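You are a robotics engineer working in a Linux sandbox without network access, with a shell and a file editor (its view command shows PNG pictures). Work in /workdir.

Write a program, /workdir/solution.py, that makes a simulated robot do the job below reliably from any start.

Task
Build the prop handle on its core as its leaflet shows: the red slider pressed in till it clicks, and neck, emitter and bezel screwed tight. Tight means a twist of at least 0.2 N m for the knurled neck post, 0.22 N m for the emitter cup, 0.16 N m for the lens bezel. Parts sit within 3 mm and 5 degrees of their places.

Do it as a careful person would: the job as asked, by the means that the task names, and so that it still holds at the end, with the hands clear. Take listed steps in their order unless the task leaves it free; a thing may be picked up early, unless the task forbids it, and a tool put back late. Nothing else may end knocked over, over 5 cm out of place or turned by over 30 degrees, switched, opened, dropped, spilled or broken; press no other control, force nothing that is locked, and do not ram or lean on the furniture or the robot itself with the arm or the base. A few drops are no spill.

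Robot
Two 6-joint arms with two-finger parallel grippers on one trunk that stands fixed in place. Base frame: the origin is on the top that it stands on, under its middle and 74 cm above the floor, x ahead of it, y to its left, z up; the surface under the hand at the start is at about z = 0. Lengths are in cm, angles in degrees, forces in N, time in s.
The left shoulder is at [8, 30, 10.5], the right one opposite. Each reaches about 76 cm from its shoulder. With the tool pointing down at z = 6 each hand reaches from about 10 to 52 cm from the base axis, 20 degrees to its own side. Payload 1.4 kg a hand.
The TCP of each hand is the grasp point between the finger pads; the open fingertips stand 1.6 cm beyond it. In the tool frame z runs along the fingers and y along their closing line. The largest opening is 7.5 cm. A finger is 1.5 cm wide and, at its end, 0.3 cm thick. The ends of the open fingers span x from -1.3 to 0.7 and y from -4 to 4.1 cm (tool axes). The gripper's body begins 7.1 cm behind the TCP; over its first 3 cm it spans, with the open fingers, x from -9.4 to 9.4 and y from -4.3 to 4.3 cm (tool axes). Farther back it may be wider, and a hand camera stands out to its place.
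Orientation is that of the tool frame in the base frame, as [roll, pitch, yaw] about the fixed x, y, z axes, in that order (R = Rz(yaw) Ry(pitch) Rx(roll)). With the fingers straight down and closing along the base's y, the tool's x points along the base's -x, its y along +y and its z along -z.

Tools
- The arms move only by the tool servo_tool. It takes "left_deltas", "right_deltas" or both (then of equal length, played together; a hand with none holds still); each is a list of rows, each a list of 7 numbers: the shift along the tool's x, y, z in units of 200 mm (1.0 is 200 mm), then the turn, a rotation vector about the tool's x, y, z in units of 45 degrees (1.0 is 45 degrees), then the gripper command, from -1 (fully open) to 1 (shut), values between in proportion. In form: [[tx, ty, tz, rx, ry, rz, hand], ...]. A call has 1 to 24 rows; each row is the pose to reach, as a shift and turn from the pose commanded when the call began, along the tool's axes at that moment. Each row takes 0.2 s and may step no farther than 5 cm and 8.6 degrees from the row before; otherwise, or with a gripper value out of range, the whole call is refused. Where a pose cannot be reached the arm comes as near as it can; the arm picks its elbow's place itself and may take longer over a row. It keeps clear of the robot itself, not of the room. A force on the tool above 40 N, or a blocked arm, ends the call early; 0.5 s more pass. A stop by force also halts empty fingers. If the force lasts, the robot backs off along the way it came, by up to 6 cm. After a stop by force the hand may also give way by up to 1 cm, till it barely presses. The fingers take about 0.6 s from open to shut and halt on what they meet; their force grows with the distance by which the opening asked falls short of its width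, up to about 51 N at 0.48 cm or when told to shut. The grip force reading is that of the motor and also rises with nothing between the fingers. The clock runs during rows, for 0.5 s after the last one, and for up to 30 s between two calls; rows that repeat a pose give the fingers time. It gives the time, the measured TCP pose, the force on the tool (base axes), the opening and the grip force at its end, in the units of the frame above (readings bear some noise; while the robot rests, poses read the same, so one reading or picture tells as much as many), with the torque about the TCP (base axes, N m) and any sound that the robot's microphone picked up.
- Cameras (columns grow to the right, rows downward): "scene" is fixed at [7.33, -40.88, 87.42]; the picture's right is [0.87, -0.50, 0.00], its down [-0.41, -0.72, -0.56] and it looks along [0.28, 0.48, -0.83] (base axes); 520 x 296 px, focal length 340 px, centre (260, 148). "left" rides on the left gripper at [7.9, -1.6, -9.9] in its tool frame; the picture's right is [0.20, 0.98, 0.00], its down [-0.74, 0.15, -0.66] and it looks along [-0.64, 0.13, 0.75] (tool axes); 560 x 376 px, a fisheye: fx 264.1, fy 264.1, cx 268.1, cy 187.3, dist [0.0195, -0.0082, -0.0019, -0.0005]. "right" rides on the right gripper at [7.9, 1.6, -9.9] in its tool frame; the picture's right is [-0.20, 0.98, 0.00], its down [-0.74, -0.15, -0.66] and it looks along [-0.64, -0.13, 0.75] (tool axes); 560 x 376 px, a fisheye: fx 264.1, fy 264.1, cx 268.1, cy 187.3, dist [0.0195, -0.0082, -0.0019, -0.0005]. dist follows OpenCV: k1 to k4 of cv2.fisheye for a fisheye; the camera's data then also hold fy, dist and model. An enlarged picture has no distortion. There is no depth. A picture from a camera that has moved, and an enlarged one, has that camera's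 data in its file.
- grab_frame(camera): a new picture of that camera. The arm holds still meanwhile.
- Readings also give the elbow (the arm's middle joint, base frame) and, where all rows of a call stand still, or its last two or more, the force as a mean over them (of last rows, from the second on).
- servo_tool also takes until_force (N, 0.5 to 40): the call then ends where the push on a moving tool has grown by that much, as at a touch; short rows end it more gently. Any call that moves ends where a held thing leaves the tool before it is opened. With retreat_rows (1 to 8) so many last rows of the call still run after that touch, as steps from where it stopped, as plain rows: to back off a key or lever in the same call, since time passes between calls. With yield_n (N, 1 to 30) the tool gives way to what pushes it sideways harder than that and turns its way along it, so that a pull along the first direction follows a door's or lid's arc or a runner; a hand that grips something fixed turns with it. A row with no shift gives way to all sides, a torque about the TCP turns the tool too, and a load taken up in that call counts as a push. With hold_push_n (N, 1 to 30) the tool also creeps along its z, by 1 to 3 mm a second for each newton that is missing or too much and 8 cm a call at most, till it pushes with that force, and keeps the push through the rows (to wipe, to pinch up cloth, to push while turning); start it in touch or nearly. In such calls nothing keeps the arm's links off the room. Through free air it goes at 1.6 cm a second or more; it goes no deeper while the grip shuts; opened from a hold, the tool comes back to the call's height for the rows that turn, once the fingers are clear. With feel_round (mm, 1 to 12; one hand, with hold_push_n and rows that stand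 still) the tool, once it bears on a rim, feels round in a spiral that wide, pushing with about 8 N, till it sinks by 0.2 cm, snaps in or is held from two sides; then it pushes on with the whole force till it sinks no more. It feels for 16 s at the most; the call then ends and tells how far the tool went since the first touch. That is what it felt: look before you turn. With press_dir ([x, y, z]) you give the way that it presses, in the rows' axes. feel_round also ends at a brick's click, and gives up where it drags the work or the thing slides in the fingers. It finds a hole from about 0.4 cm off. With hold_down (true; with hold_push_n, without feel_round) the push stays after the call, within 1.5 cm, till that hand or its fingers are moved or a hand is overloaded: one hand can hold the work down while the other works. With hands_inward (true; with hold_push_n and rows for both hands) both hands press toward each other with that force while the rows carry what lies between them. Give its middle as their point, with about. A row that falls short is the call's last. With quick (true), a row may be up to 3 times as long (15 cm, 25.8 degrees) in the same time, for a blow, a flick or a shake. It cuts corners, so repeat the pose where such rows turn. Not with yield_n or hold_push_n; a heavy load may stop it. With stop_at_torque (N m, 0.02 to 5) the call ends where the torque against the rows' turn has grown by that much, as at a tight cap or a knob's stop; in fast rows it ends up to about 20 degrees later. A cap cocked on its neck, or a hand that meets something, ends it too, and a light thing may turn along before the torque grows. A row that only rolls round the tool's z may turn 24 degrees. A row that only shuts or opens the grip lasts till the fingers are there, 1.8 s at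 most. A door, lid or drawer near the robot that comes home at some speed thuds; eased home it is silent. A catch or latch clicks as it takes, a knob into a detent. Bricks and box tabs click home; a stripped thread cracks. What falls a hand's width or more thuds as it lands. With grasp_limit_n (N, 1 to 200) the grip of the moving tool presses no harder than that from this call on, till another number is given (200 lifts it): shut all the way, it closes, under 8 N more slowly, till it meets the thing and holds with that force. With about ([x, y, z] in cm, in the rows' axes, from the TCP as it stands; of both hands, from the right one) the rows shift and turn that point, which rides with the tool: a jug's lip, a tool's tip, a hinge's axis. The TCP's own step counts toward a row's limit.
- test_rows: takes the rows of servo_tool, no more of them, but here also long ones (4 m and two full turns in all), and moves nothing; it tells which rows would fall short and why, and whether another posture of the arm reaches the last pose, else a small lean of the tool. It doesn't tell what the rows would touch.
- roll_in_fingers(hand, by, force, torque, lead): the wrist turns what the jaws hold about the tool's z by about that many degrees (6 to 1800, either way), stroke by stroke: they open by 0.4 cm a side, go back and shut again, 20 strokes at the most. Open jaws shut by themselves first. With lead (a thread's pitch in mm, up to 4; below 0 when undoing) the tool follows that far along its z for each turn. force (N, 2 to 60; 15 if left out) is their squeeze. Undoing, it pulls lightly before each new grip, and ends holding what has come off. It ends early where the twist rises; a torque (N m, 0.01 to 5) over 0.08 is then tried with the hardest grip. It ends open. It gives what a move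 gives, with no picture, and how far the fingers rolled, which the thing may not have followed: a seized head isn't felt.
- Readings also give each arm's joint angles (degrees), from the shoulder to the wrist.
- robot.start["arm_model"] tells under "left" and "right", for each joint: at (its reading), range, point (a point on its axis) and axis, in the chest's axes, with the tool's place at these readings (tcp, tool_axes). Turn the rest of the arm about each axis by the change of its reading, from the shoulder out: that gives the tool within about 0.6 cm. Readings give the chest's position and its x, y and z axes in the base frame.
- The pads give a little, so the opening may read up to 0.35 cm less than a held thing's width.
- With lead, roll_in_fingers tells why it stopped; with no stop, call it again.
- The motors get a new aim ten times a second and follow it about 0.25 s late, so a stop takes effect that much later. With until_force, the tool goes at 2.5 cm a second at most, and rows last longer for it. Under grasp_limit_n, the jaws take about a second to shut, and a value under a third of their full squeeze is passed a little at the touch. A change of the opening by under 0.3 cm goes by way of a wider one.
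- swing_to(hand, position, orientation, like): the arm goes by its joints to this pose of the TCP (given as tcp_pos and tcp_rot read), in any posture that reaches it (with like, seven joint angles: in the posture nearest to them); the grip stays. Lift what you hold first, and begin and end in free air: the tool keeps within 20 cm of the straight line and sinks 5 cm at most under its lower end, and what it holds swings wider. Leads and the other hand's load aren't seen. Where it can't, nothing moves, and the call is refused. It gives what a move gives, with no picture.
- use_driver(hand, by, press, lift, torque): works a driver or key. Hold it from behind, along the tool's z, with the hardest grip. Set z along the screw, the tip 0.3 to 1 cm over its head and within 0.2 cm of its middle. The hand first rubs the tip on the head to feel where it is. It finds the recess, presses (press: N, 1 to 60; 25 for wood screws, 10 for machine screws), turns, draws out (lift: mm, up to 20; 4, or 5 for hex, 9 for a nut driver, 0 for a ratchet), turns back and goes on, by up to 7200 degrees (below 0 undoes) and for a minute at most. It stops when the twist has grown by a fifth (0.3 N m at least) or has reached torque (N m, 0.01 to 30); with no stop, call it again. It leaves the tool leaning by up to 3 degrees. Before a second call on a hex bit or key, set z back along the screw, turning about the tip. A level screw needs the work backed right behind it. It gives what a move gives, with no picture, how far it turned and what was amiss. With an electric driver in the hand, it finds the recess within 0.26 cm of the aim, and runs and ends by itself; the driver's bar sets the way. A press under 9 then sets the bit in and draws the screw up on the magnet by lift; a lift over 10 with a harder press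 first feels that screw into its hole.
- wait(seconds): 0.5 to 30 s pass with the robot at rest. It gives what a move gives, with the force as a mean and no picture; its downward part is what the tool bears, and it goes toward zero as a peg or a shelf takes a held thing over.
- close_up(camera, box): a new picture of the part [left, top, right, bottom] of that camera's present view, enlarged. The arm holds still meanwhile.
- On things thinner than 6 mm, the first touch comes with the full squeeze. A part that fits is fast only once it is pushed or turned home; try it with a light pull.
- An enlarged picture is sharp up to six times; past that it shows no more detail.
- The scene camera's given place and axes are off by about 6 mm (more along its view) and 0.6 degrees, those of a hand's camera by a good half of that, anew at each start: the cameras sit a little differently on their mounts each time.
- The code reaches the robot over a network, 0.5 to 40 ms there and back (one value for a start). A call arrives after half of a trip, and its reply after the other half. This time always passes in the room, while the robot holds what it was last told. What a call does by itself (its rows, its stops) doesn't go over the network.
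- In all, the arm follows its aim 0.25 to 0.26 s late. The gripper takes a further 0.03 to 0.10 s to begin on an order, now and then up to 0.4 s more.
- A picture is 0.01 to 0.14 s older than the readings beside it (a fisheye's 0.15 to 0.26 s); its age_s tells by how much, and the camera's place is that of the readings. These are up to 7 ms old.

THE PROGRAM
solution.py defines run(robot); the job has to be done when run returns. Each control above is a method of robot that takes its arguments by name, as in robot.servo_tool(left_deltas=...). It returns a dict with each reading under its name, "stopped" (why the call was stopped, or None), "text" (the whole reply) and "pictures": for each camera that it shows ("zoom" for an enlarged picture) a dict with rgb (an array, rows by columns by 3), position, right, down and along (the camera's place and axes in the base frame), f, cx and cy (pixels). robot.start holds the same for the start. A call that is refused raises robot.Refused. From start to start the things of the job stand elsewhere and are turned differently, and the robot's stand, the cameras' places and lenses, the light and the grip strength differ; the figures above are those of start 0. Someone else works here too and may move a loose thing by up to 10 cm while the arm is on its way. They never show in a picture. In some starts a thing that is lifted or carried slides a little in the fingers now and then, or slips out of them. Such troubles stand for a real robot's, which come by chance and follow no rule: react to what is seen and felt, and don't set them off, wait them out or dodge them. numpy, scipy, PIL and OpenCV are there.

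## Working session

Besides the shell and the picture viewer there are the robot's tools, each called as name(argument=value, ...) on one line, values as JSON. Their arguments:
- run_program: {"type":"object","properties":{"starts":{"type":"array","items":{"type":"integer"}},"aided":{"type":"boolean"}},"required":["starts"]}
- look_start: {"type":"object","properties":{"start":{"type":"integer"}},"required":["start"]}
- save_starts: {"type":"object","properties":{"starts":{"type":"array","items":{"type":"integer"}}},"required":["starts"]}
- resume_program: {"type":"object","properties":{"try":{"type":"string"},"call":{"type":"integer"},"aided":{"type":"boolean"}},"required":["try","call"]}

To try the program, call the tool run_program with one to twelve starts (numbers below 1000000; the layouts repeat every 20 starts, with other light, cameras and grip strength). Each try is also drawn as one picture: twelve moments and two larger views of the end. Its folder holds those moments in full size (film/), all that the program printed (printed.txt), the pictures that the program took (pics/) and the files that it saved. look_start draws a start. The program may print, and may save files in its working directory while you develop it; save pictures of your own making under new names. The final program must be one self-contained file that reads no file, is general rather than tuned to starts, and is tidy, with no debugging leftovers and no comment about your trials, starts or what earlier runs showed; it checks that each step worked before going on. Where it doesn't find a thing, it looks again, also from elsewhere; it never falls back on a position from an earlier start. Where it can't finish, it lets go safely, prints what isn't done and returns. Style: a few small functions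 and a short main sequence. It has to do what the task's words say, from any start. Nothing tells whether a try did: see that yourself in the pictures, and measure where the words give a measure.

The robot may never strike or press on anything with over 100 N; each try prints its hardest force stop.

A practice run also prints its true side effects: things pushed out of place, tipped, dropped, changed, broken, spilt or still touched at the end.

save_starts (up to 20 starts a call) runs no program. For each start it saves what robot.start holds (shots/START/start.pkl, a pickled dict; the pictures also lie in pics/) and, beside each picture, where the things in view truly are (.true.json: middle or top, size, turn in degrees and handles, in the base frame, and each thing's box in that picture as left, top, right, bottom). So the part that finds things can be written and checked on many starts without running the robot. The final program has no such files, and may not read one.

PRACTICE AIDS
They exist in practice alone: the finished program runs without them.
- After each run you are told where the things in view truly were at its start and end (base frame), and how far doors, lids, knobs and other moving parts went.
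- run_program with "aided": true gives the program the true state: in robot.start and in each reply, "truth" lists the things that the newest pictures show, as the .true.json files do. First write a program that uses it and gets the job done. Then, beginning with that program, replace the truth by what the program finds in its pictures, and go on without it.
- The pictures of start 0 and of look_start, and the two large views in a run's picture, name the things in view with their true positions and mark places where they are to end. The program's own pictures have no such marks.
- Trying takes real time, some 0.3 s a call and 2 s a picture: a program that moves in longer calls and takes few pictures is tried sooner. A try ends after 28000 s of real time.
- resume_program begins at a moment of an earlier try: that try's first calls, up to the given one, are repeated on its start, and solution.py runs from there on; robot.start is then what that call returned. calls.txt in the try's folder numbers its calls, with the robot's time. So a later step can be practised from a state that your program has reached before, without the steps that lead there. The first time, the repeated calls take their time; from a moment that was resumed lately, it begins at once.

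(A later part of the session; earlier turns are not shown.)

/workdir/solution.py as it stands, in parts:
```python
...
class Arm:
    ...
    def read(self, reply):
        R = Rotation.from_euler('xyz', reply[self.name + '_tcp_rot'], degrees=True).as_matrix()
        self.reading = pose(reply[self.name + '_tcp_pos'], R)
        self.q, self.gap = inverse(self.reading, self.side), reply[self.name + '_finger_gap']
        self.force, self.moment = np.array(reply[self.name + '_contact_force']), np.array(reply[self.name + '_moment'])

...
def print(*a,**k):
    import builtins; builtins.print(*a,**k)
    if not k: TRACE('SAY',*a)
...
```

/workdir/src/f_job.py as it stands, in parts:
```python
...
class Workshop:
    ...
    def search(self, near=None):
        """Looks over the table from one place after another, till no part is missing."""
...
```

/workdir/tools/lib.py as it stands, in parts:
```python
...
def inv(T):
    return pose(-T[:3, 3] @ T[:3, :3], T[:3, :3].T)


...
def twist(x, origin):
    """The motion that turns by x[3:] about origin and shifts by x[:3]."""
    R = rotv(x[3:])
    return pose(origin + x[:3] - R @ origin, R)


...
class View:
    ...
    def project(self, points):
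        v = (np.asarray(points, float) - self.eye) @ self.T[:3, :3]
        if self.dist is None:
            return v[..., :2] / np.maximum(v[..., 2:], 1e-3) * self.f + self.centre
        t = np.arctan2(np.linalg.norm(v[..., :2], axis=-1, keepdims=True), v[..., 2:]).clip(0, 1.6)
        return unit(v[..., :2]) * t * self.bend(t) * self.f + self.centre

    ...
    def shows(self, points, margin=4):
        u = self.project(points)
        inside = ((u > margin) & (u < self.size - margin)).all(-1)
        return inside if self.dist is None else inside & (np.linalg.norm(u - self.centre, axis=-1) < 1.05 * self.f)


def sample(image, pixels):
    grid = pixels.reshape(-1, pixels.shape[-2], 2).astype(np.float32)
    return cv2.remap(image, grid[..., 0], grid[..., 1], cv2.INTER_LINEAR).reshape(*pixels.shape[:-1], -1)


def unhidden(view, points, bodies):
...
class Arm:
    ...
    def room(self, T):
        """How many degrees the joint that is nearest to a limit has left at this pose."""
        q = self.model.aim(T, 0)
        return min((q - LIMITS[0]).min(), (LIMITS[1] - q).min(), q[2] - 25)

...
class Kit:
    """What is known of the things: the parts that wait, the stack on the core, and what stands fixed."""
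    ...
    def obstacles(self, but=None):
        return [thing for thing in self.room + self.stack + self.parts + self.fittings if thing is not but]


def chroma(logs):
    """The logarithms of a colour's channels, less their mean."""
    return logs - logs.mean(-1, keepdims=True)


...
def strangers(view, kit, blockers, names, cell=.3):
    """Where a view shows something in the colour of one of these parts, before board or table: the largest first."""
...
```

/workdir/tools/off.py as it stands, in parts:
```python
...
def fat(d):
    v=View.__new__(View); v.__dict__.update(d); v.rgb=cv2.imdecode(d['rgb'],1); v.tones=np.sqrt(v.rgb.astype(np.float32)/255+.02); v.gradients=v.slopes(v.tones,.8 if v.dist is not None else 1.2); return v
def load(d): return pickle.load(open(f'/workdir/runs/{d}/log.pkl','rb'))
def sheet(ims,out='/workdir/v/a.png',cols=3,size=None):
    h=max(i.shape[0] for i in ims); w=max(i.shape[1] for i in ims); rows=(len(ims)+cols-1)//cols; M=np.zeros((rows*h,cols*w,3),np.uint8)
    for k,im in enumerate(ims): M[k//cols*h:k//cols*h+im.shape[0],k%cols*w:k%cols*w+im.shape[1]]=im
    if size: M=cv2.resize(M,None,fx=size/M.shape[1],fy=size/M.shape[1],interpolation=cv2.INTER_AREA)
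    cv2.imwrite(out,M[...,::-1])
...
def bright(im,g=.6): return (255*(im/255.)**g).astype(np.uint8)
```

```bash
cd /workdir; for s in 82 66; do echo == $s; n=$(grep -n "TIGHT" runs/034_start$s/trace.txt | head -1 | cut -d: -f1); sed -n "$((n-28)),$((n))p" runs/034_start$s/trace.txt | cut -c1-170; done
```

```text
== 82
[525] servo_tool r 1  t 852.8 p [28.01, -6.02, 20.34] F [1.0, 0.9, 0.1] M [0.0, 0.01, 0.01] gap 3.57 0.1 |  
[526] servo_tool r 11  t 855.5 p [28.37, -6.48, 20.46] F [-0.3, 0.1, -0.7] M [-0.01, 0.0, -0.02] gap 3.57 0.1 |  
[527] servo_tool r 1  t 856.4 p [28.39, -6.49, 20.48] F [-0.3, 0.0, 0.7] M [0.03, 0.04, 0.03] gap 2.55 53.6 |  
[528] servo_tool r 10 {'stop_at_torque': 0.2} t 859.0 p [28.09, -6.02, 20.36] F [-0.2, -1.2, 0.2] M [-0.02, -0.01, 0.05] gap 2.55 53.2 |  
[529] servo_tool r 1  t 859.9 p [28.0, -6.07, 20.38] F [-0.1, -1.4, 0.0] M [0.03, -0.03, 0.04] gap 3.58 0.0 |  
[530] servo_tool r 11  t 862.6 p [28.34, -6.48, 20.52] F [-0.5, 1.1, 0.1] M [0.01, -0.03, -0.02] gap 3.58 0.1 |  
[531] servo_tool r 1  t 863.5 p [28.42, -6.5, 20.52] F [-0.9, 0.0, -0.9] M [0.02, 0.04, -0.01] gap 2.54 53.3 |  
[532] servo_tool r 10 {'stop_at_torque': 0.2} t 866.0 p [28.17, -6.19, 20.44] F [1.0, 1.1, 1.3] M [0.07, 0.03, -0.05] gap 2.54 53.6 | stopped in row 8 (right hand): the t
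[533] servo_tool r 1  t 866.9 p [28.18, -6.19, 20.44] F [-0.5, -0.5, 0.0] M [0.0, 0.01, -0.02] gap 3.57 0.1 |  
[534] servo_tool r 8  t 869.1 p [28.27, -6.59, 20.49] F [-1.3, -0.7, -1.4] M [0.02, -0.02, 0.01] gap 3.57 0.1 |  
[535] servo_tool r 1  t 870.0 p [28.31, -6.58, 20.5] F [-0.1, 0.4, -0.3] M [-0.01, 0.02, 0.0] gap 2.61 52.4 |  
[536] servo_tool r 4  t 871.3 p [28.35, -6.55, 20.47] F [1.1, -0.9, 1.9] M [0.04, 0.1, 0.12] gap 2.61 53.3 |  
[537] servo_tool r 4  t 872.6 p [28.3, -6.52, 20.45] F [-0.3, -1.1, 0.6] M [0.08, 0.1, 0.18] gap 2.61 52.3 |  
[538] servo_tool r 4  t 874.0 p [28.2, -6.45, 20.46] F [1.4, -0.3, 1.7] M [0.07, 0.1, 0.24] gap 2.61 53.3 |  
[539] servo_tool r 4  t 875.3 p [28.21, -6.48, 20.45] F [0.0, 0.2, 0.2] M [0.12, 0.03, 0.2] gap 2.61 53.2 |  
[540] servo_tool r 4  t 876.6 p [28.2, -6.48, 20.43] F [-0.5, -1.0, 0.4] M [0.11, 0.1, 0.27] gap 2.61 52.7 |  
[541] servo_tool r 4  t 877.9 p [28.18, -6.45, 20.44] F [0.2, -0.5, 0.3] M [0.06, 0.03, 0.31] gap 2.61 52.8 |  
[542] servo_tool r 4  t 879.2 p [28.15, -6.44, 20.43] F [1.6, -0.2, -0.4] M [0.08, 0.07, 0.3] gap 2.61 52.9 |  
[543] servo_tool r 4  t 880.5 p [28.17, -6.44, 20.43] F [1.4, 1.1, 1.1] M [0.05, 0.05, 0.34] gap 2.61 53.0 |  
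[544] servo_tool r 4  t 881.9 p [28.21, -6.4, 20.42] F [1.3, -0.7, 1.5] M [0.02, 0.05, 0.32] gap 2.54 53.1 |  
[545] servo_tool r 4  t 883.2 p [28.18, -6.38, 20.42] F [1.5, -1.1, 1.1] M [0.04, 0.03, 0.32] gap 2.54 53.5 |  
[546] servo_tool r 4  t 884.5 p [28.2, -6.35, 20.42] F [2.1, -1.0, 0.9] M [0.0, -0.01, 0.36] gap 2.54 53.0 |  
[547] servo_tool r 4  t 885.9 p [28.18, -6.36, 20.44] F [0.9, -0.5, -0.4] M [0.1, -0.12, 0.19] gap 2.54 52.8 |  
[548] servo_tool r 4  t 887.2 p [28.18, -6.35, 20.43] F [2.3, 1.1, -0.4] M [-0.03, -0.04, 0.34] gap 2.54 53.3 |  
[549] servo_tool r 4  t 888.6 p [28.2, -6.38, 20.43] F [1.1, 1.6, -0.1] M [-0.06, -0.06, 0.33] gap 2.54 53.2 |  
[550] servo_tool r 4  t 889.9 p [28.11, -6.32, 20.43] F [2.6, 0.2, 0.3] M [-0.03, 0.0, 0.36] gap 2.54 52.8 |  
[551] servo_tool r 4  t 891.2 p [28.1, -6.31, 20.42] F [1.6, 0.1, 0.1] M [-0.05, 0.02, 0.41] gap 2.54 53.1 |  
[552] servo_tool r 1  t 891.9 p [28.13, -6.32, 20.42] F [-0.3, -0.5, 0.2] M [0.07, 0.06, 0.12] gap 2.54 53.0 |  
[552] TIGHT True 0.36000000000000004
== 66
[568] servo_tool r 1  t 976.5 p [28.55, -1.63, 20.69] F [-1.1, -0.3, 0.3] M [0.0, -0.02, -0.01] gap 2.61 57.0 |  
[569] servo_tool r 10 {'stop_at_torque': 0.2} t 979.2 p [28.14, -1.22, 20.54] F [-0.9, -2.0, -0.4] M [0.01, -0.07, 0.05] gap 2.61 56.9 |  
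[570] servo_tool r 1  t 980.2 p [28.11, -1.24, 20.49] F [-0.3, -0.2, 0.7] M [-0.01, -0.03, 0.0] gap 3.58 0.0 |  
[571] servo_tool r 11  t 982.9 p [28.6, -1.68, 20.67] F [-1.4, -0.7, -0.8] M [0.02, -0.01, 0.0] gap 3.58 0.0 |  
[572] servo_tool r 1  t 983.9 p [28.58, -1.67, 20.68] F [-0.2, 0.1, 0.6] M [0.02, -0.04, 0.0] gap 2.58 56.9 |  
[573] servo_tool r 10 {'stop_at_torque': 0.2} t 986.4 p [28.12, -1.21, 20.52] F [-1.2, -1.4, -0.5] M [-0.01, -0.07, 0.0] gap 2.58 57.1 |  
[574] servo_tool r 1  t 987.7 p [28.08, -1.27, 20.46] F [-0.1, -1.0, 0.0] M [-0.03, -0.03, -0.02] gap 3.57 0.0 |  
[575] servo_tool r 11  t 990.4 p [28.51, -1.61, 20.61] F [0.1, -0.4, -1.3] M [-0.03, -0.01, -0.04] gap 3.57 0.0 |  
[576] servo_tool r 1  t 991.4 p [28.51, -1.6, 20.61] F [0.1, -0.5, 0.0] M [0.01, 0.07, 0.02] gap 2.57 57.2 |  
[577] servo_tool r 10 {'stop_at_torque': 0.2} t 993.9 p [28.14, -1.2, 20.47] F [-0.2, -0.9, 0.4] M [-0.06, -0.03, 0.06] gap 2.57 57.3 |  
[578] servo_tool r 1  t 994.9 p [28.07, -1.2, 20.4] F [0.5, 0.0, 0.6] M [-0.02, 0.0, 0.01] gap 3.57 0.0 |  
[579] servo_tool r 11  t 997.6 p [28.57, -1.53, 20.53] F [-0.4, -0.7, -0.9] M [0.02, -0.02, -0.02] gap 3.57 0.2 |  
[580] servo_tool r 1  t 998.6 p [28.55, -1.52, 20.54] F [-0.2, -0.4, 0.2] M [-0.01, -0.02, -0.02] gap 2.55 56.4 |  
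[581] servo_tool r 10 {'stop_at_torque': 0.2} t 1001.0 p [28.25, -1.33, 20.44] F [1.1, 1.0, 0.8] M [-0.05, 0.06, -0.05] gap 2.55 56.9 | stopped in row 8 (right hand): the
[582] servo_tool r 1  t 1002.0 p [28.21, -1.36, 20.43] F [0.1, 0.8, 0.3] M [-0.01, 0.01, 0.01] gap 3.58 0.1 |  
[583] servo_tool r 8  t 1004.1 p [28.51, -1.67, 20.68] F [-1.5, -1.9, -0.6] M [0.03, -0.02, 0.0] gap 3.58 0.1 |  
[584] servo_tool r 1  t 1005.1 p [28.51, -1.67, 20.69] F [-0.2, -0.1, -0.3] M [0.0, 0.06, -0.03] gap 2.54 56.5 |  
[585] servo_tool r 4  t 1006.4 p [28.39, -1.59, 20.7] F [0.9, 0.8, 2.5] M [0.03, 0.14, 0.13] gap 2.54 57.0 |  
[586] servo_tool r 4  t 1007.8 p [28.37, -1.57, 20.68] F [0.5, -0.2, 1.4] M [0.03, -0.04, 0.15] gap 2.54 57.3 |  
[587] servo_tool r 4  t 1009.1 p [28.3, -1.52, 20.67] F [0.6, -0.2, 2.6] M [0.02, 0.0, 0.16] gap 2.54 56.1 |  
[588] servo_tool r 4  t 1010.5 p [28.28, -1.49, 20.66] F [0.9, -0.2, 2.0] M [0.05, 0.08, 0.24] gap 2.54 57.1 |  
[589] servo_tool r 4  t 1011.8 p [28.26, -1.47, 20.65] F [0.3, -1.4, 1.5] M [0.03, 0.05, 0.3] gap 2.54 56.8 |  
[590] servo_tool r 4  t 1013.1 p [28.24, -1.46, 20.64] F [1.7, 0.3, 3.7] M [0.0, 0.01, 0.29] gap 2.54 57.0 |  
[591] servo_tool r 4  t 1014.5 p [28.23, -1.46, 20.63] F [1.5, -0.4, 1.8] M [-0.04, 0.05, 0.32] gap 2.54 57.3 |  
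[592] servo_tool r 4  t 1015.8 p [28.23, -1.44, 20.64] F [0.4, -1.0, -0.1] M [0.07, -0.04, 0.32] gap 2.54 57.1 |  
[593] servo_tool r 4  t 1017.2 p [28.21, -1.43, 20.64] F [1.5, 0.4, 0.1] M [0.04, -0.06, 0.35] gap 2.54 57.6 |  
[594] servo_tool r 4  t 1018.5 p [28.18, -1.42, 20.63] F [0.8, -1.8, 0.3] M [0.12, -0.05, 0.38] gap 2.54 56.5 |  
[595] servo_tool r 1  t 1019.3 p [28.16, -1.41, 20.62] F [-0.2, -0.4, -0.3] M [0.07, 0.08, 0.12] gap 2.54 56.5 |  
[595] TIGHT True 0.36000000000000004
```

```bash
cd /workdir; cat > /tmp/tw.py <<'EOF'
import re,sys,glob
for f in sorted(sum([glob.glob(a) for a in sys.argv[1:]],[])):
    L=open(f+'/trace.txt').read().split('\n'); print(f)
    for i,l in enumerate(L):
        if 'TIGHT' in l:
            j=i-2; ms=[]
            while re.search(r'servo_tool . [2-9] ',L[j]) and float(re.search(r'gap \S+ (\S+)',L[j]).group(1))>20:
                ms.append(re.search(r'M \[\S+ \S+ (\S+)\]',L[j]).group(1)); j-=1
            print('   ',l.split('TIGHT')[1][:11],len(ms),' '.join(ms[::-1]))
EOF
python3 /tmp/tw.py 'runs/03[124]_*'; diff /tmp/src_bak4/f_job.py src/f_job.py | grep -n -i -A12 "def tighten" | head -30; grep -A12 "def tighten" runs/032_start40/solution.py
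```

```text
runs/031_start44
     True 0.355 7 0.08 0.15 0.19 0.22 0.3 0.37 0.38
     True 0.402 9 0.12 0.15 0.23 0.25 0.3 0.34 0.37 0.41 0.47
runs/031_start46
     True 0.350 7 0.14 0.13 0.17 0.19 0.22 0.46 0.42
     True 0.402 9 0.14 0.16 0.21 0.24 0.3 0.42 0.38 0.37 0.45
runs/031_start49
     True 0.370 7 0.1 0.12 0.16 0.22 0.25 0.36 0.45
     True 0.402 9 0.14 0.18 0.19 0.22 0.26 0.35 0.38 0.39 0.43
runs/031_start53
     True 0.365 7 0.11 0.14 0.22 0.26 0.3 0.36 0.42
     True 0.412 13 0.09 0.14 0.19 0.26 0.3 0.34 0.34 0.35 0.28 0.35 0.37 0.42 0.48
runs/032_start40
     True 0.360 8 0.1 0.14 0.17 0.24 0.34 0.32 0.4 0.41
     True 0.402 9 0.14 0.16 0.22 0.27 0.34 0.36 0.38 0.41 0.47
     True 0.326 6 0.15 0.21 0.2 0.19 0.33 0.44
runs/032_start44
     True 0.365 7 0.1 0.12 0.17 0.18 0.25 0.33 0.41
     True 0.412 9 0.15 0.16 0.19 0.26 0.27 0.31 0.35 0.42 0.42
     True 0.316 5 0.15 0.17 0.24 0.39 0.47
runs/032_start49
     True 0.365 7 0.07 0.15 0.15 0.24 0.34 0.36 0.42
     True 0.402 8 0.15 0.18 0.22 0.23 0.29 0.38 0.42 0.42
runs/032_start53
     True 0.375 7 0.11 0.15 0.21 0.29 0.32 0.4 0.45
     True 0.402 9 0.18 0.2 0.27 0.26 0.3 0.34 0.37 0.43 0.43
     True 0.316 5 0.09 0.18 0.23 0.36 0.46
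runs/034_start66
     True 0.360 10 0.13 0.15 0.16 0.24 0.3 0.29 0.32 0.32 0.35 0.38
     True 0.402 12 0.13 0.16 0.21 0.21 0.21 0.26 0.28 0.27 0.33 0.34 0.35 0.47
runs/034_start69
     True 0.360 9 0.09 0.1 0.25 0.15 0.17 0.3 0.33 0.33 0.4
     True 0.422 15 0.13 0.19 0.21 0.23 0.26 0.28 0.27 0.26 0.34 0.35 0.37 0.42 0.37 0.42 0.43
     True 0.316 6 0.19 0.15 0.18 0.25 0.31 0.44
runs/034_start81
     True 0.370 11 0.09 0.11 0.27 0.18 0.23 0.27 0.29 0.35 0.3 0.36 0.43
     True 0.417 15 0.11 0.17 0.17 0.2 0.23 0.29 0.31 0.35 0.31 0.38 0.38 0.41 0.4 0.41 0.45
     True 0.306 7 0.02 0.2 0.21 0.23 0.21 0.37 0.37
runs/034_start82
     True 0.360 16 0.12 0.18 0.24 0.2 0.27 0.31 0.3 0.34 0.32 0.32 0.36 0.19 0.34 0.33 0.36 0.41
     True 0.407 15 0.1 0.17 0.2 0.27 0.27 0.25 0.3 0.32 0.33 0.35 0.36 0.38 0.43 0.38 0.47
     True 0.316 7 0.14 0.19 0.2 0.27 0.24 0.24 0.4
    def tighten(self, arm, seats, grasp, opening, torque):
        """Turns on in small steps till the twist, read at rest, has come to torque."""
        self.regrip(arm, [T @ grasp for T in seats], opening)
        twists = [0.]
        for turn in np.arange(4, STEP * (len(seats) - 1), 4):
            arm.follow([seats[0] @ pose(R=rot(2, -turn)) @ grasp], free=False, rest=3)
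            twists.append(arm.moment[2])
            if np.mean(twists[-2:]) > torque:
                break
        arm.follow([arm.T], free=False)
        return np.mean(twists[-2:]) > torque

    # ------------------------------------------------------------ mishaps
```

```bash
cd /workdir; sed -n '1,400p' runs/034_start66/trace.txt | grep -E "^\[(3[0-9]|4[0-9]|5[0-9]|6[0-9]|7[0-9]|8[0-5])\]" | grep -E "TRAVEL|fit|RECOG|MOUNT" | cut -c1-140; ls runs/034_start66/pics | head -80 | tr '\n' ' '
```

```text
[30] fit 18 19 bodies s=0.59 x=[0.06 0.02 0.02] [-0.31 -0.25 -0.05] cpu 0.5
[32] TRAVEL right [ 20.78 -17.04  14.  ] 0 cpu 0.3
[33] fit 19 19 bodies s=0.69 x=[-0.02  0.05  0.04] [ 0.19 -0.03  0.06] cpu 0.6
[34] TRAVEL right [ 26. -32.  17.] 0 cpu 0.2
[35] TRAVEL right [ 20. -16.  15.] 30 cpu 0.2
[36] fit 20 19 bodies s=0.67 x=[ 0.02 -0.03  0.05] [ 0.29  0.05 -0.  ] cpu 0.4
[37] RECOGNISE lens [11.71  0.04  0.1 ] (array([11.67, -0.58,  1.04]), 0) cpu 7.1
[38] RECOGNISE bezel [ 16.3  -31.08   1.3 ] None cpu 5.7
[39] TRAVEL left [20. 16. 15.] -30 cpu 0.2
[40] fit 21 20 bodies s=0.70 x=[ 0.06 -0.04  0.03] [-0.17 -0.09  0.01] cpu 0.5
[41] TRAVEL right [ 26. -26.  15.] 0 cpu 0.1
[42] fit 22 20 bodies s=0.73 x=[-0.01  0.02  0.  ] [0.12 0.01 0.01] cpu 0.5
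[43] TRAVEL left [26. 26. 15.] 0 cpu 0.1
[44] fit 23 20 bodies s=0.78 x=[ 0.04 -0.06 -0.02] [-0.06 -0.03 -0.2 ] cpu 0.4
[45] TRAVEL right [ 24. -20.  15.] 85 cpu 0.1
[46] fit 24 20 bodies s=0.63 x=[ 0.04  0.01 -0.03] [ 0.06 -0.1   0.03] cpu 0.4
[47] TRAVEL left [24. 20. 15.] -85 cpu 0.1
[48] fit 25 20 bodies s=0.73 x=[ 0.09 -0.01  0.02] [-0.07 -0.23 -0.05] cpu 0.5
[50] TRAVEL right [ 26. -36.  14.] -55 cpu 0.1
[51] fit 26 20 bodies s=0.74 x=[ 0.   -0.02 -0.  ] [-0.06 -0.02 -0.01] cpu 0.3
[52] RECOGNISE bezel [ 13.51 -33.27   0.1 ] (array([ 14.25, -31.18,   2.17]), 27) cpu 5.6
[54] TRAVEL left [26. 36. 14.] 55 cpu 0.2
[55] fit 27 21 bodies s=0.86 x=[ 0.01 -0.01  0.  ] [-0.02 -0.04  0.03] cpu 0.3
[57] TRAVEL right [ 38. -24.  14.] 60 cpu 0.2
[58] fit 28 21 bodies s=0.66 x=[-0.03 -0.01 -0.03] [-0.03 -0.   -0.02] cpu 0.5
[60] TRAVEL left [38. 24. 14.] -60 cpu 0.2
[61] fit 29 21 bodies s=0.70 x=[0.02 0.02 0.01] [0.07 0.01 0.15] cpu 0.6
[62] TRAVEL right [ 26. -20.  13.] 125 cpu 0.2
[63] fit 30 21 bodies s=0.71 x=[0.02 0.01 0.04] [-0.07 -0.09 -0.02] cpu 0.5
[64] TRAVEL left [26. 20. 13.] -125 cpu 0.2
[65] fit 31 21 bodies s=0.74 x=[ 0.03 -0.01  0.06] [ 0.   -0.2   0.03] cpu 0.5
[67] TRAVEL right [ 24. -40.  12.] -100 cpu 0.2
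[68] fit 32 21 bodies s=0.86 x=[-0.03 -0.02 -0.02] [-0.1  -0.01  0.04] cpu 0.3
[71] TRAVEL left [24. 40. 12.] 100 cpu 0.2
[72] fit 33 21 bodies s=0.79 x=[-0.   -0.01  0.  ] [-0.02  0.   -0.  ] cpu 0.2
[72] MOUNT belt ring 205.9 cpu 50 wall 184
[74] TRAVEL left [28.36 10.53  7.09] -54 cpu 0.7
[75] fit 34 21 bodies s=0.68 x=[-0.16  0.15  0.03] [-0.05  0.1   0.05] cpu 0.8
[76] fit 35 belt ring s=0.71 x=[-0.07  0.09  0.04] [ 0.   -0.18  0.11] cpu 0.2
[83] TRAVEL left [27.61 -0.48 22.65] -53 cpu 0.9
[85] TRAVEL right [15.85 -7.97 29.05] 30 cpu 0.4
000_left.json 000_left.png 000_right.json 000_right.png 000_scene.json 000_scene.png 003_left.json 003_left.png 006_zoom.json 006_zoom.png 009_left.json 009_left.png 011_left.json 011_left.png 014_left.json 014_left.png 017_left.json 017_left.png 019_left.json 019_left.png 022_left.json 022_left.png 027_zoom.json 027_zoom.png 030_right.json 030_right.png 032_right.json 032_right.png 035_right.json 035_right.png 037_right.json 037_right.png 040_right.json 040_right.png 044_right.json 044_right.png 049_right.json 049_right.png 050_zoom.json 050_zoom.png 051_zoom.json 051_zoom.png 055_left.json 055_left.png 057_right.json 057_right.png 060_left.json 060_left.png 063_right.json 063_right.png 066_left.json 066_left.png 070_right.json 070_right.png 071_zoom.json 071_zoom.png 075_left.json 075_left.png 079_right.json 079_right.png 082_left.json 082_left.png 085_right.json 085_right.png 087_left.json 087_left.png 091_right.json 091_right.png 096_left.json 096_left.png 100_left.json 100_left.png 101_zoom.json 101_zoom.png 114_zoom.json 114_zoom.png 115_zoom.json 115_zoom.png 125_zoom.json 125_zoom.png 
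```

```bash
cd /workdir; python3 - <<'EOF'
import cv2,numpy as np
ims=[cv2.imread(f'runs/034_start66/pics/{n}.png') for n in ('049_right','057_right','063_right','070_right','085_right','044_right')]
ims=[i[::-1,::-1] for i in ims]
cv2.imwrite('v/a.png',np.vstack([np.hstack(ims[:2]),np.hstack(ims[2:4]),np.hstack(ims[4:])]))
EOF
```

```text
(no output)
```

View /workdir/v/a.png

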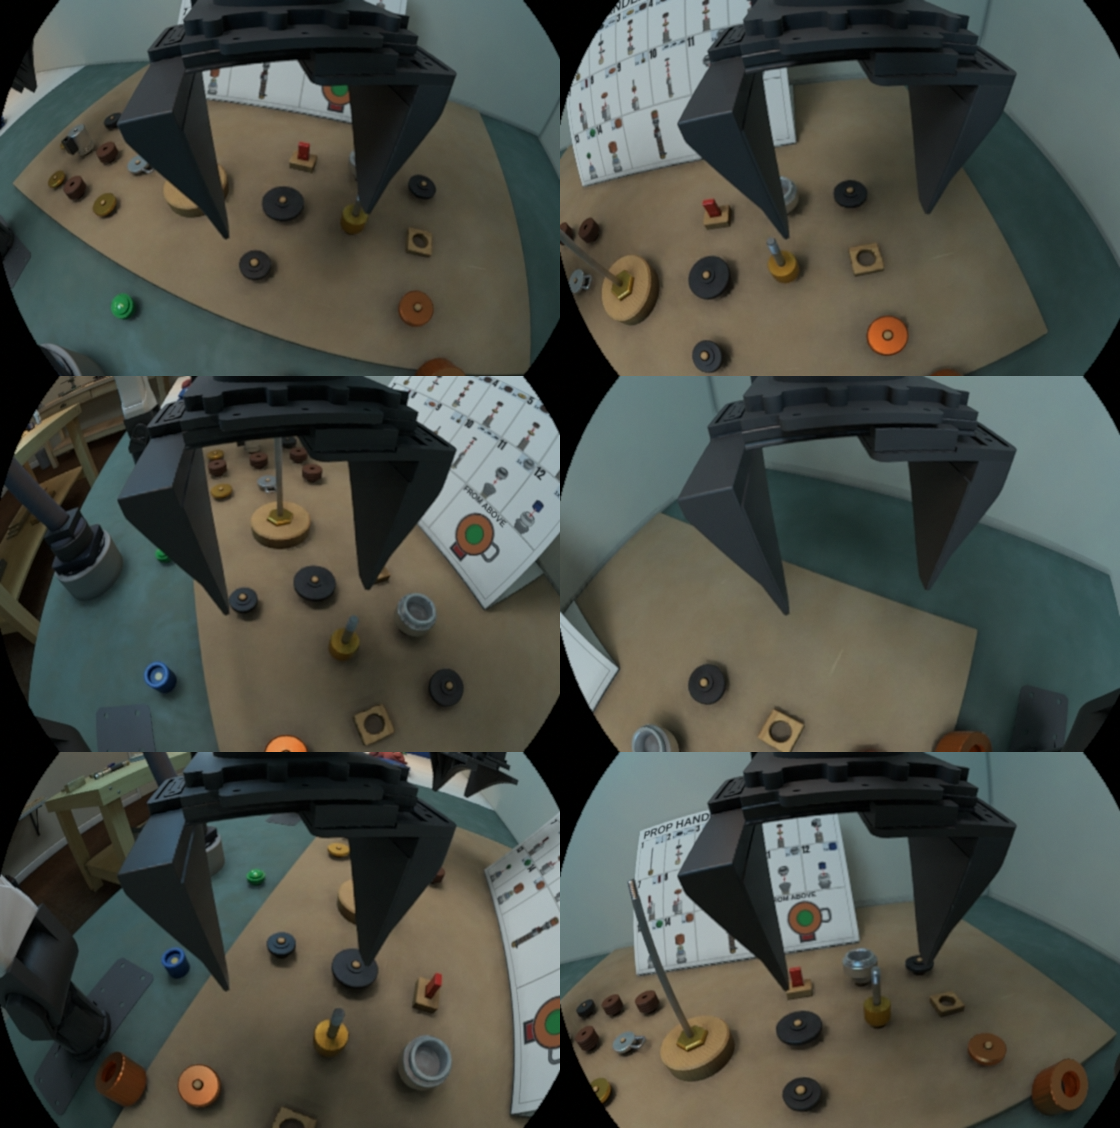

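```bash
cd /workdir; cat tools/off.py; sed -n 1,194p src/b_vision.py
```

```text
import sys,glob; sys.path.insert(0,'/workdir/tools')
import lib; from lib import *; lib.OFFLINE=True
def fat(d):
    v=View.__new__(View); v.__dict__.update(d); v.rgb=cv2.imdecode(d['rgb'],1); v.tones=np.sqrt(v.rgb.astype(np.float32)/255+.02); v.gradients=v.slopes(v.tones,.8 if v.dist is not None else 1.2); return v
def load(d): return pickle.load(open(f'/workdir/runs/{d}/log.pkl','rb'))
def sheet(ims,out='/workdir/v/a.png',cols=3,size=None):
    h=max(i.shape[0] for i in ims); w=max(i.shape[1] for i in ims); rows=(len(ims)+cols-1)//cols; M=np.zeros((rows*h,cols*w,3),np.uint8)
    for k,im in enumerate(ims): M[k//cols*h:k//cols*h+im.shape[0],k%cols*w:k%cols*w+im.shape[1]]=im
    if size: M=cv2.resize(M,None,fx=size/M.shape[1],fy=size/M.shape[1],interpolation=cv2.INTER_AREA)
    cv2.imwrite(out,M[...,::-1])
def flip(im): return im[::-1,::-1].copy()
def bright(im,g=.6): return (255*(im/255.)**g).astype(np.uint8)
# ---------------------------------------------------------------- fitting shapes to pictures

class View:
    """A picture, its camera's pose T and its colour gradients."""

    def __init__(self, picture, T=None):
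        axes = np.array([picture[k] for k in ('right', 'down', 'along')]).T
        self.T = pose(picture['position'], Rotation.from_matrix(axes).as_matrix()) if T is None else T
        self.rgb, self.f, self.dist = picture['rgb'], picture['f'], picture.get('dist')
        self.centre, self.size = np.array([picture['cx'], picture['cy']]) - .5, np.array(self.rgb.shape[1::-1])
        self.tones = np.sqrt(self.rgb.astype(np.float32) / 255 + .02)
        self.gradients = self.slopes(self.tones, .8 if self.dist is not None else 1.2)

    @staticmethod
    def slopes(tones, blur):
        smooth = cv2.GaussianBlur(tones, (0, 0), blur)
        return cv2.Sobel(smooth, cv2.CV_32F, 1, 0) / 8, cv2.Sobel(smooth, cv2.CV_32F, 0, 1) / 8

    def shrunk(self, times):
        view = copy.copy(self)
        view.tones = cv2.resize(self.tones, None, fx=1 / times, fy=1 / times, interpolation=cv2.INTER_AREA)
        view.f, view.centre, view.size = self.f / times, (self.centre + .5) / times - .5, np.array(view.tones.shape[1::-1])
        view.gradients = self.slopes(view.tones, .8)
        return view

    @property
    def eye(self):
        return self.T[:3, 3]

    def bend(self, t):
        return 1 + sum(k * t ** (2 * i + 2) for i, k in enumerate(self.dist))

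    def project(self, points):
        v = (np.asarray(points, float) - self.eye) @ self.T[:3, :3]
        if self.dist is None:
            return v[..., :2] / np.maximum(v[..., 2:], 1e-3) * self.f + self.centre
        t = np.arctan2(np.linalg.norm(v[..., :2], axis=-1, keepdims=True), v[..., 2:]).clip(0, 1.6)
        return unit(v[..., :2]) * t * self.bend(t) * self.f + self.centre

    def ray(self, pixels):
        d = (np.asarray(pixels, float) - self.centre) / self.f
        if self.dist is None:
            return unit(np.concatenate([d, np.ones_like(d[..., :1])], -1)) @ self.T[:3, :3].T
        t = r = np.linalg.norm(d, axis=-1, keepdims=True)
        for _ in range(6):
            t = r / self.bend(t)
        return np.concatenate([unit(d) * np.sin(t), np.cos(t)], -1) @ self.T[:3, :3].T

    def shows(self, points, margin=4):
        u = self.project(points)
        inside = ((u > margin) & (u < self.size - margin)).all(-1)
        return inside if self.dist is None else inside & (np.linalg.norm(u - self.centre, axis=-1) < 1.05 * self.f)


def sample(image, pixels):
    grid = pixels.reshape(-1, pixels.shape[-2], 2).astype(np.float32)
    return cv2.remap(image, grid[..., 0], grid[..., 1], cv2.INTER_LINEAR).reshape(*pixels.shape[:-1], -1)


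def unhidden(view, points, bodies):
    keep = view.shows(points)
    for body in bodies:
        local = inv(body.T)
        for shape in body.shapes:
            keep[keep] = ~shape.hides(apply(local, points[keep]), apply(local, view.eye))
    return keep


def outline(view, bodies, blockers=(), spacing=3):
    """The bodies' visible edges: points, pixels, normals in the picture, and the index of the body."""
    rows = [np.zeros((0, 7))]
    for i, body in enumerate(bodies):
        eye = apply(inv(body.T), view.eye)
        pixel = np.linalg.norm(eye - [0, 0, np.clip(eye[2], 0, body.height)]) / view.f
        for shape in body.shapes:
            points, tangents = shape.edges(eye, spacing * pixel, 5 * pixel)
            rows.append(np.c_[apply(body.T, points), tangents @ body.T[:3, :3].T, np.full(len(points), i)])
    rows = np.concatenate(rows)
    rows = rows[unhidden(view, rows[:, :3], [*bodies, *blockers])]
    pixels = view.project(rows[:, :3])
    along = unit(view.project(rows[:, :3] + .01 * rows[:, 3:6]) - pixels)
    return rows[:, :3], pixels, along[:, ::-1] * [-1, 1], rows[:, 6].astype(int)


def nearest_edges(view, pixels, normals, reach):
    """How far along each normal the picture has an edge, and how clear it is (0 to 1)."""
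    steps = np.arange(-reach - .5, reach + .51, .5)
    gx, gy = (sample(g, pixels[:, None] + normals[:, None] * steps[:, None]) for g in view.gradients)
    nx, ny = normals[:, None, :1], normals[:, None, 1:]
    across, along = np.linalg.norm(gx * nx + gy * ny, axis=-1), np.linalg.norm(gx * ny - gy * nx, axis=-1)
    middle = across[:, 1:-1]
    peak = (middle >= across[:, :-2]) & (middle > across[:, 2:]) & (middle > 1.5 * along[:, 1:-1])
    i, j = np.arange(len(pixels)), (peak * middle / (middle + .015) * np.exp(-(steps[1:-1] / reach) ** 2)).argmax(1)
    a, b, c = across[i, j], across[i, j + 1], across[i, j + 2]
    return steps[j + 1] + peak[i, j] * .25 * (a - c) / np.minimum(a - 2 * b + c, -1e-9), peak[i, j] * b * b / (b * b + .01 ** 2)


class Matcher:
    """Slides outlines over the edges of a view that is shrunk so many times, by up to span of its pixels."""

    def __init__(self, view, shrink, span):
        gx, gy = view.shrunk(shrink).gradients
        xx, yy, xy = (gx * gx).sum(2), (gy * gy).sum(2), (gx * gy).sum(2)
        field = cv2.GaussianBlur(np.dstack([xx - yy, 2 * xy]) / (xx + yy + .012 ** 2)[..., None], (0, 0), 1.)
        field = np.pad(field.transpose(2, 0, 1), ((0, 0), (span, span + 1), (span, span + 1)))
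        self.shrink, self.windows = shrink, sliding_window_view(field, (2, 2 * span + 1, 2 * span + 1))[0]

    def match(self, pixels, normals):
        """How well the edges agree with an outline, at each shift."""
        x, y = np.round((pixels + .5) / self.shrink - .5).astype(int).T
        weights = np.c_[normals[:, 0] ** 2 - normals[:, 1] ** 2, 2 * normals[:, 0] * normals[:, 1]].astype(np.float32)
        return np.tensordot(weights, self.windows[y, x]) / (len(x) + 8)


class Fit:
    """The twist x about origin, of prior covariance C, that lays some bodies on their edges in some views.

    It gives the motion, what the edges tell about x (information), and the share found (score) of all edge points (count).
    """

    def __init__(self, views, bodies, origin, C, blockers=(), guesses=3):
        self.views, self.bodies, self.origin, self.C, self.blockers = views, bodies, origin, C, blockers
        self.stiffness = np.linalg.inv(C)
        starts, reach = self.search(guesses)
        trials = [self.refine(x, (reach, reach * .7, reach * .5), 6) for x in starts]
        best = max(trials, key=lambda trial: trial[2] - .002 * trial[0] @ self.stiffness @ trial[0])
        self.x, self.information, self.score, self.count = self.refine(best[0], (max(3, reach / 2), 3, 2.5), 3)
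        self.motion = twist(self.x, origin)

    def moved(self, x):
        return [body.at(twist(x, self.origin) @ body.T) for body in self.bodies]

    def shift_maps(self, view, root):
        """For each body in a view: its middle, the picture's shrink, and how well it matches at each shift."""
        points, pixels, normals, index = outline(view, self.bodies, self.blockers)
        if len(points) < 12:
            return []
        strays = [view.project(apply(twist(x, self.origin), points)) - pixels for x in root.T]
        stray = 3 * np.sqrt(np.square(strays).sum(0)).max(1).mean()
        shrink = int(np.clip(np.ceil(max(stray / 45, view.f / np.linalg.norm(points - view.eye, axis=1).mean() / 25)), 1, 5))
        matcher = Matcher(view, shrink, int(np.clip(stray / shrink, 4, 60)))
        owns = [np.flatnonzero(index == i)[::shrink] for i in np.flatnonzero(np.bincount(index) > 8)]
        return [(view, points[own].mean(0), shrink, matcher.match(pixels[own], normals[own]).clip(0) ** 2) for own in owns]

    def search(self, guesses):
        """A random search over the prior that narrows step by step; gives some distinct good twists."""
        root, random = np.linalg.cholesky(self.C), np.random.default_rng(0)
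        maps = [m for view in self.views for m in self.shift_maps(view, root)]
        if not maps:
            return [np.zeros(6)], 4
        z = random.normal(size=(8000, 6)) * 1.3
        widest = max(len(m[3]) for m in maps) / 90
        for k, slack in enumerate((7, 5, 3, 2, 1, 1, 0)):
            slack, x, shifts = int(slack * widest + .5), z @ root.T, []
            turns, score = rotv(x[:, 3:]), -.004 * (z ** 2).sum(1) * np.sqrt(len(maps))
            for view, middle, shrink, match in maps:
                shifts.append((view.project(turns @ (middle - self.origin) + self.origin + x[:, :3]) - view.project(middle)) / shrink)
                match = cv2.GaussianBlur(cv2.dilate(match, np.ones((2 * slack + 1,) * 2)), (0, 0), .3 + slack / 2)
                score += sample(match, shifts[-1][None] + len(match) // 2)[0, :, 0]
            order = np.argsort(-score)[:200]
            x, shifts = x[order], np.concatenate(shifts, 1)[order]
            z = np.r_[z[order], np.repeat(z[order], 15, 0) + random.normal(size=(3000, 6)) * .4 * .72 ** k]
        chosen = []
        for i in range(len(x)):
            if len(chosen) < guesses and all(np.abs(shifts[i] - shifts[j]).max() > 3 for j in chosen):
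                chosen.append(i)
        return x[chosen], 2 + 2 * max(m[2] for m in maps)

    def refine(self, x, reaches, spacing):
        """Robust least squares on the distances to the nearest edges."""
        for reach in reaches:
            rows = [np.zeros((0, 8))]
            for view in self.views:
                points, pixels, normals, _ = outline(view, self.moved(x), self.blockers, spacing)
                if len(points):
                    g = np.stack([((view.project(points + 1e-3 * e) - pixels) * normals).sum(1) for e in np.eye(3)], 1) / 1e-3
                    lever = np.cross(points - self.origin - x[:3], g)
                    rows.append(np.column_stack([g, lever, *nearest_edges(view, pixels, normals, max(reach, 2))]))
            rows = np.concatenate(rows)
            J, offset, clear, step = rows[:, :6], rows[:, 6], rows[:, 7], np.zeros(6)
            for _ in range(5):
                weight = clear / (1 + ((offset - J @ step) / (max(reach, 2) / 3)) ** 2) ** 2 * spacing / 12
                information = J.T @ (J * weight[:, None])
                step = np.linalg.solve(information + self.stiffness, J.T @ (weight * offset) - self.stiffness @ x)
            x = x + step
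        return x, information, (clear * (np.abs(offset - J @ step) < 1.2)).sum() / (len(J) + 5), len(J)

    def update(self, x, C, J, noise):
        """A Kalman step on a state x of covariance C, of which this fit has seen J times the error."""
        own = np.linalg.inv(self.information + 1e-3 * self.stiffness)
        gain = C @ J.T @ np.linalg.inv(J @ C @ J.T + noise + own)
        return x + gain @ (self.x + own @ self.stiffness @ self.x), C - gain @ J @ C
```

```bash
cd /workdir; export OMP_NUM_THREADS=1 OPENBLAS_NUM_THREADS=1; cat > /tmp/st.py <<'EOF'
import sys; sys.path.insert(0,'/workdir/tools')
from off import *
for n in (24,28,30):
    d=pickle.load(open(f'/workdir/runs/034_start66/fits/{n:03d}.pkl','rb')); v=fat(d['views'][0]); v.T=inv(twist(d['x'],d['origin']))@v.T
    K=[T for nm,T in d['bodies'] if nm=='holder'][0][:2,3]+[.8,-.07]; kit=Kit(K)
    p=np.array([[11.0,-18+.5,.1],[10.5,-17,.1],[12,-18,.1],[9,-17,.1]])
    print(n,K,v.eye,unhidden(v,p,kit.obstacles()),v.shows(p),strangers(v,kit,[],['lamp']))
    kit.room=kit.room[:-1]; print('   no trunk',strangers(v,kit,[],['lamp']))
    print(chroma(2*np.log(sample(v.tones,v.project(np.array([[10.8,-17.6,1.2],[12,-12,0],[20,-18,1.2]]))[None])[0])))
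EOF
python3 /tmp/st.py
```

```text
24 [28.78 -1.04] [ 21.33 -27.67  25.31] [ True  True  True False] [ True  True  True  True] []
   no trunk [('lamp', array([ 10.38, -17.5 ,   0.1 ]))]
[[-0.05  0.06 -0.01]
 [-0.2   0.09  0.11]
 [ 0.14  0.04 -0.18]]
28 [28.78 -1.04] [ 32.37 -30.    24.33] [False False False False] [False False False False] []
   no trunk []
[[  nan   nan   nan]
 [-0.21  0.1   0.11]
 [ 0.14  0.03 -0.17]]
30 [28.78 -1.04] [ 28.87 -27.76  23.11] [ True  True  True False] [ True  True  True  True] []
   no trunk [('lamp', array([  9.84, -17.44,   0.1 ]))]
[[-0.03  0.05 -0.02]
 [ 0.07  0.04 -0.11]
 [ 0.13  0.04 -0.18]]/tmp/st.py:9: RuntimeWarning: divide by zero encountered in log
  print(chroma(2*np.log(sample(v.tones,v.project(np.array([[10.8,-17.6,1.2],[12,-12,0],[20,-18,1.2]]))[None])[0])))
/workdir/tools/lib.py:861: RuntimeWarning: invalid value encountered in subtract
  return logs - logs.mean(-1, keepdims=True)
```

```bash
cd /workdir; export OMP_NUM_THREADS=1 OPENBLAS_NUM_THREADS=1; cat > /tmp/st.py <<'EOF'
import sys; sys.path.insert(0,'/workdir/tools')
from off import *
ims=[]
for n in (30,31,26,32):
    d=pickle.load(open(f'/workdir/runs/034_start66/fits/{n:03d}.pkl','rb')); v=fat(d['views'][0]); v.T=inv(twist(d['x'],d['origin']))@v.T
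    # top view
    g=np.stack(np.meshgrid(np.arange(20,-8,-.07),np.arange(48,8,-.07) if n in(31,) else np.arange(-8,-48,-.07),[0],indexing='ij'),-1)[:,:,0]
    im=sample(v.rgb,v.project(g)); im=bright(im).copy()
    for x in range(-5,21,5):
        r=int((20-x)/.07); cv2.line(im,(0,r),(im.shape[1],r),(255,255,0),1); cv2.putText(im,str(x),(2,r-2),0,.4,(255,255,0))
    for y in range(10,48,5):
        c=int(((48-y) if n==31 else (y-8))/.07); cv2.line(im,(c,0),(c,im.shape[0]),(255,255,0),1); cv2.putText(im,str(y),(c+2,12),0,.4,(255,255,0))
    ims.append(im); print(v.eye)
sheet(ims,cols=2)
EOF
python3 /tmp/st.py
```

```text
[ 28.87 -27.76  23.11]
[29.12 27.12 22.23]
[ 22.97 -28.37  24.36]
[ 27.36 -32.28  22.29]
```

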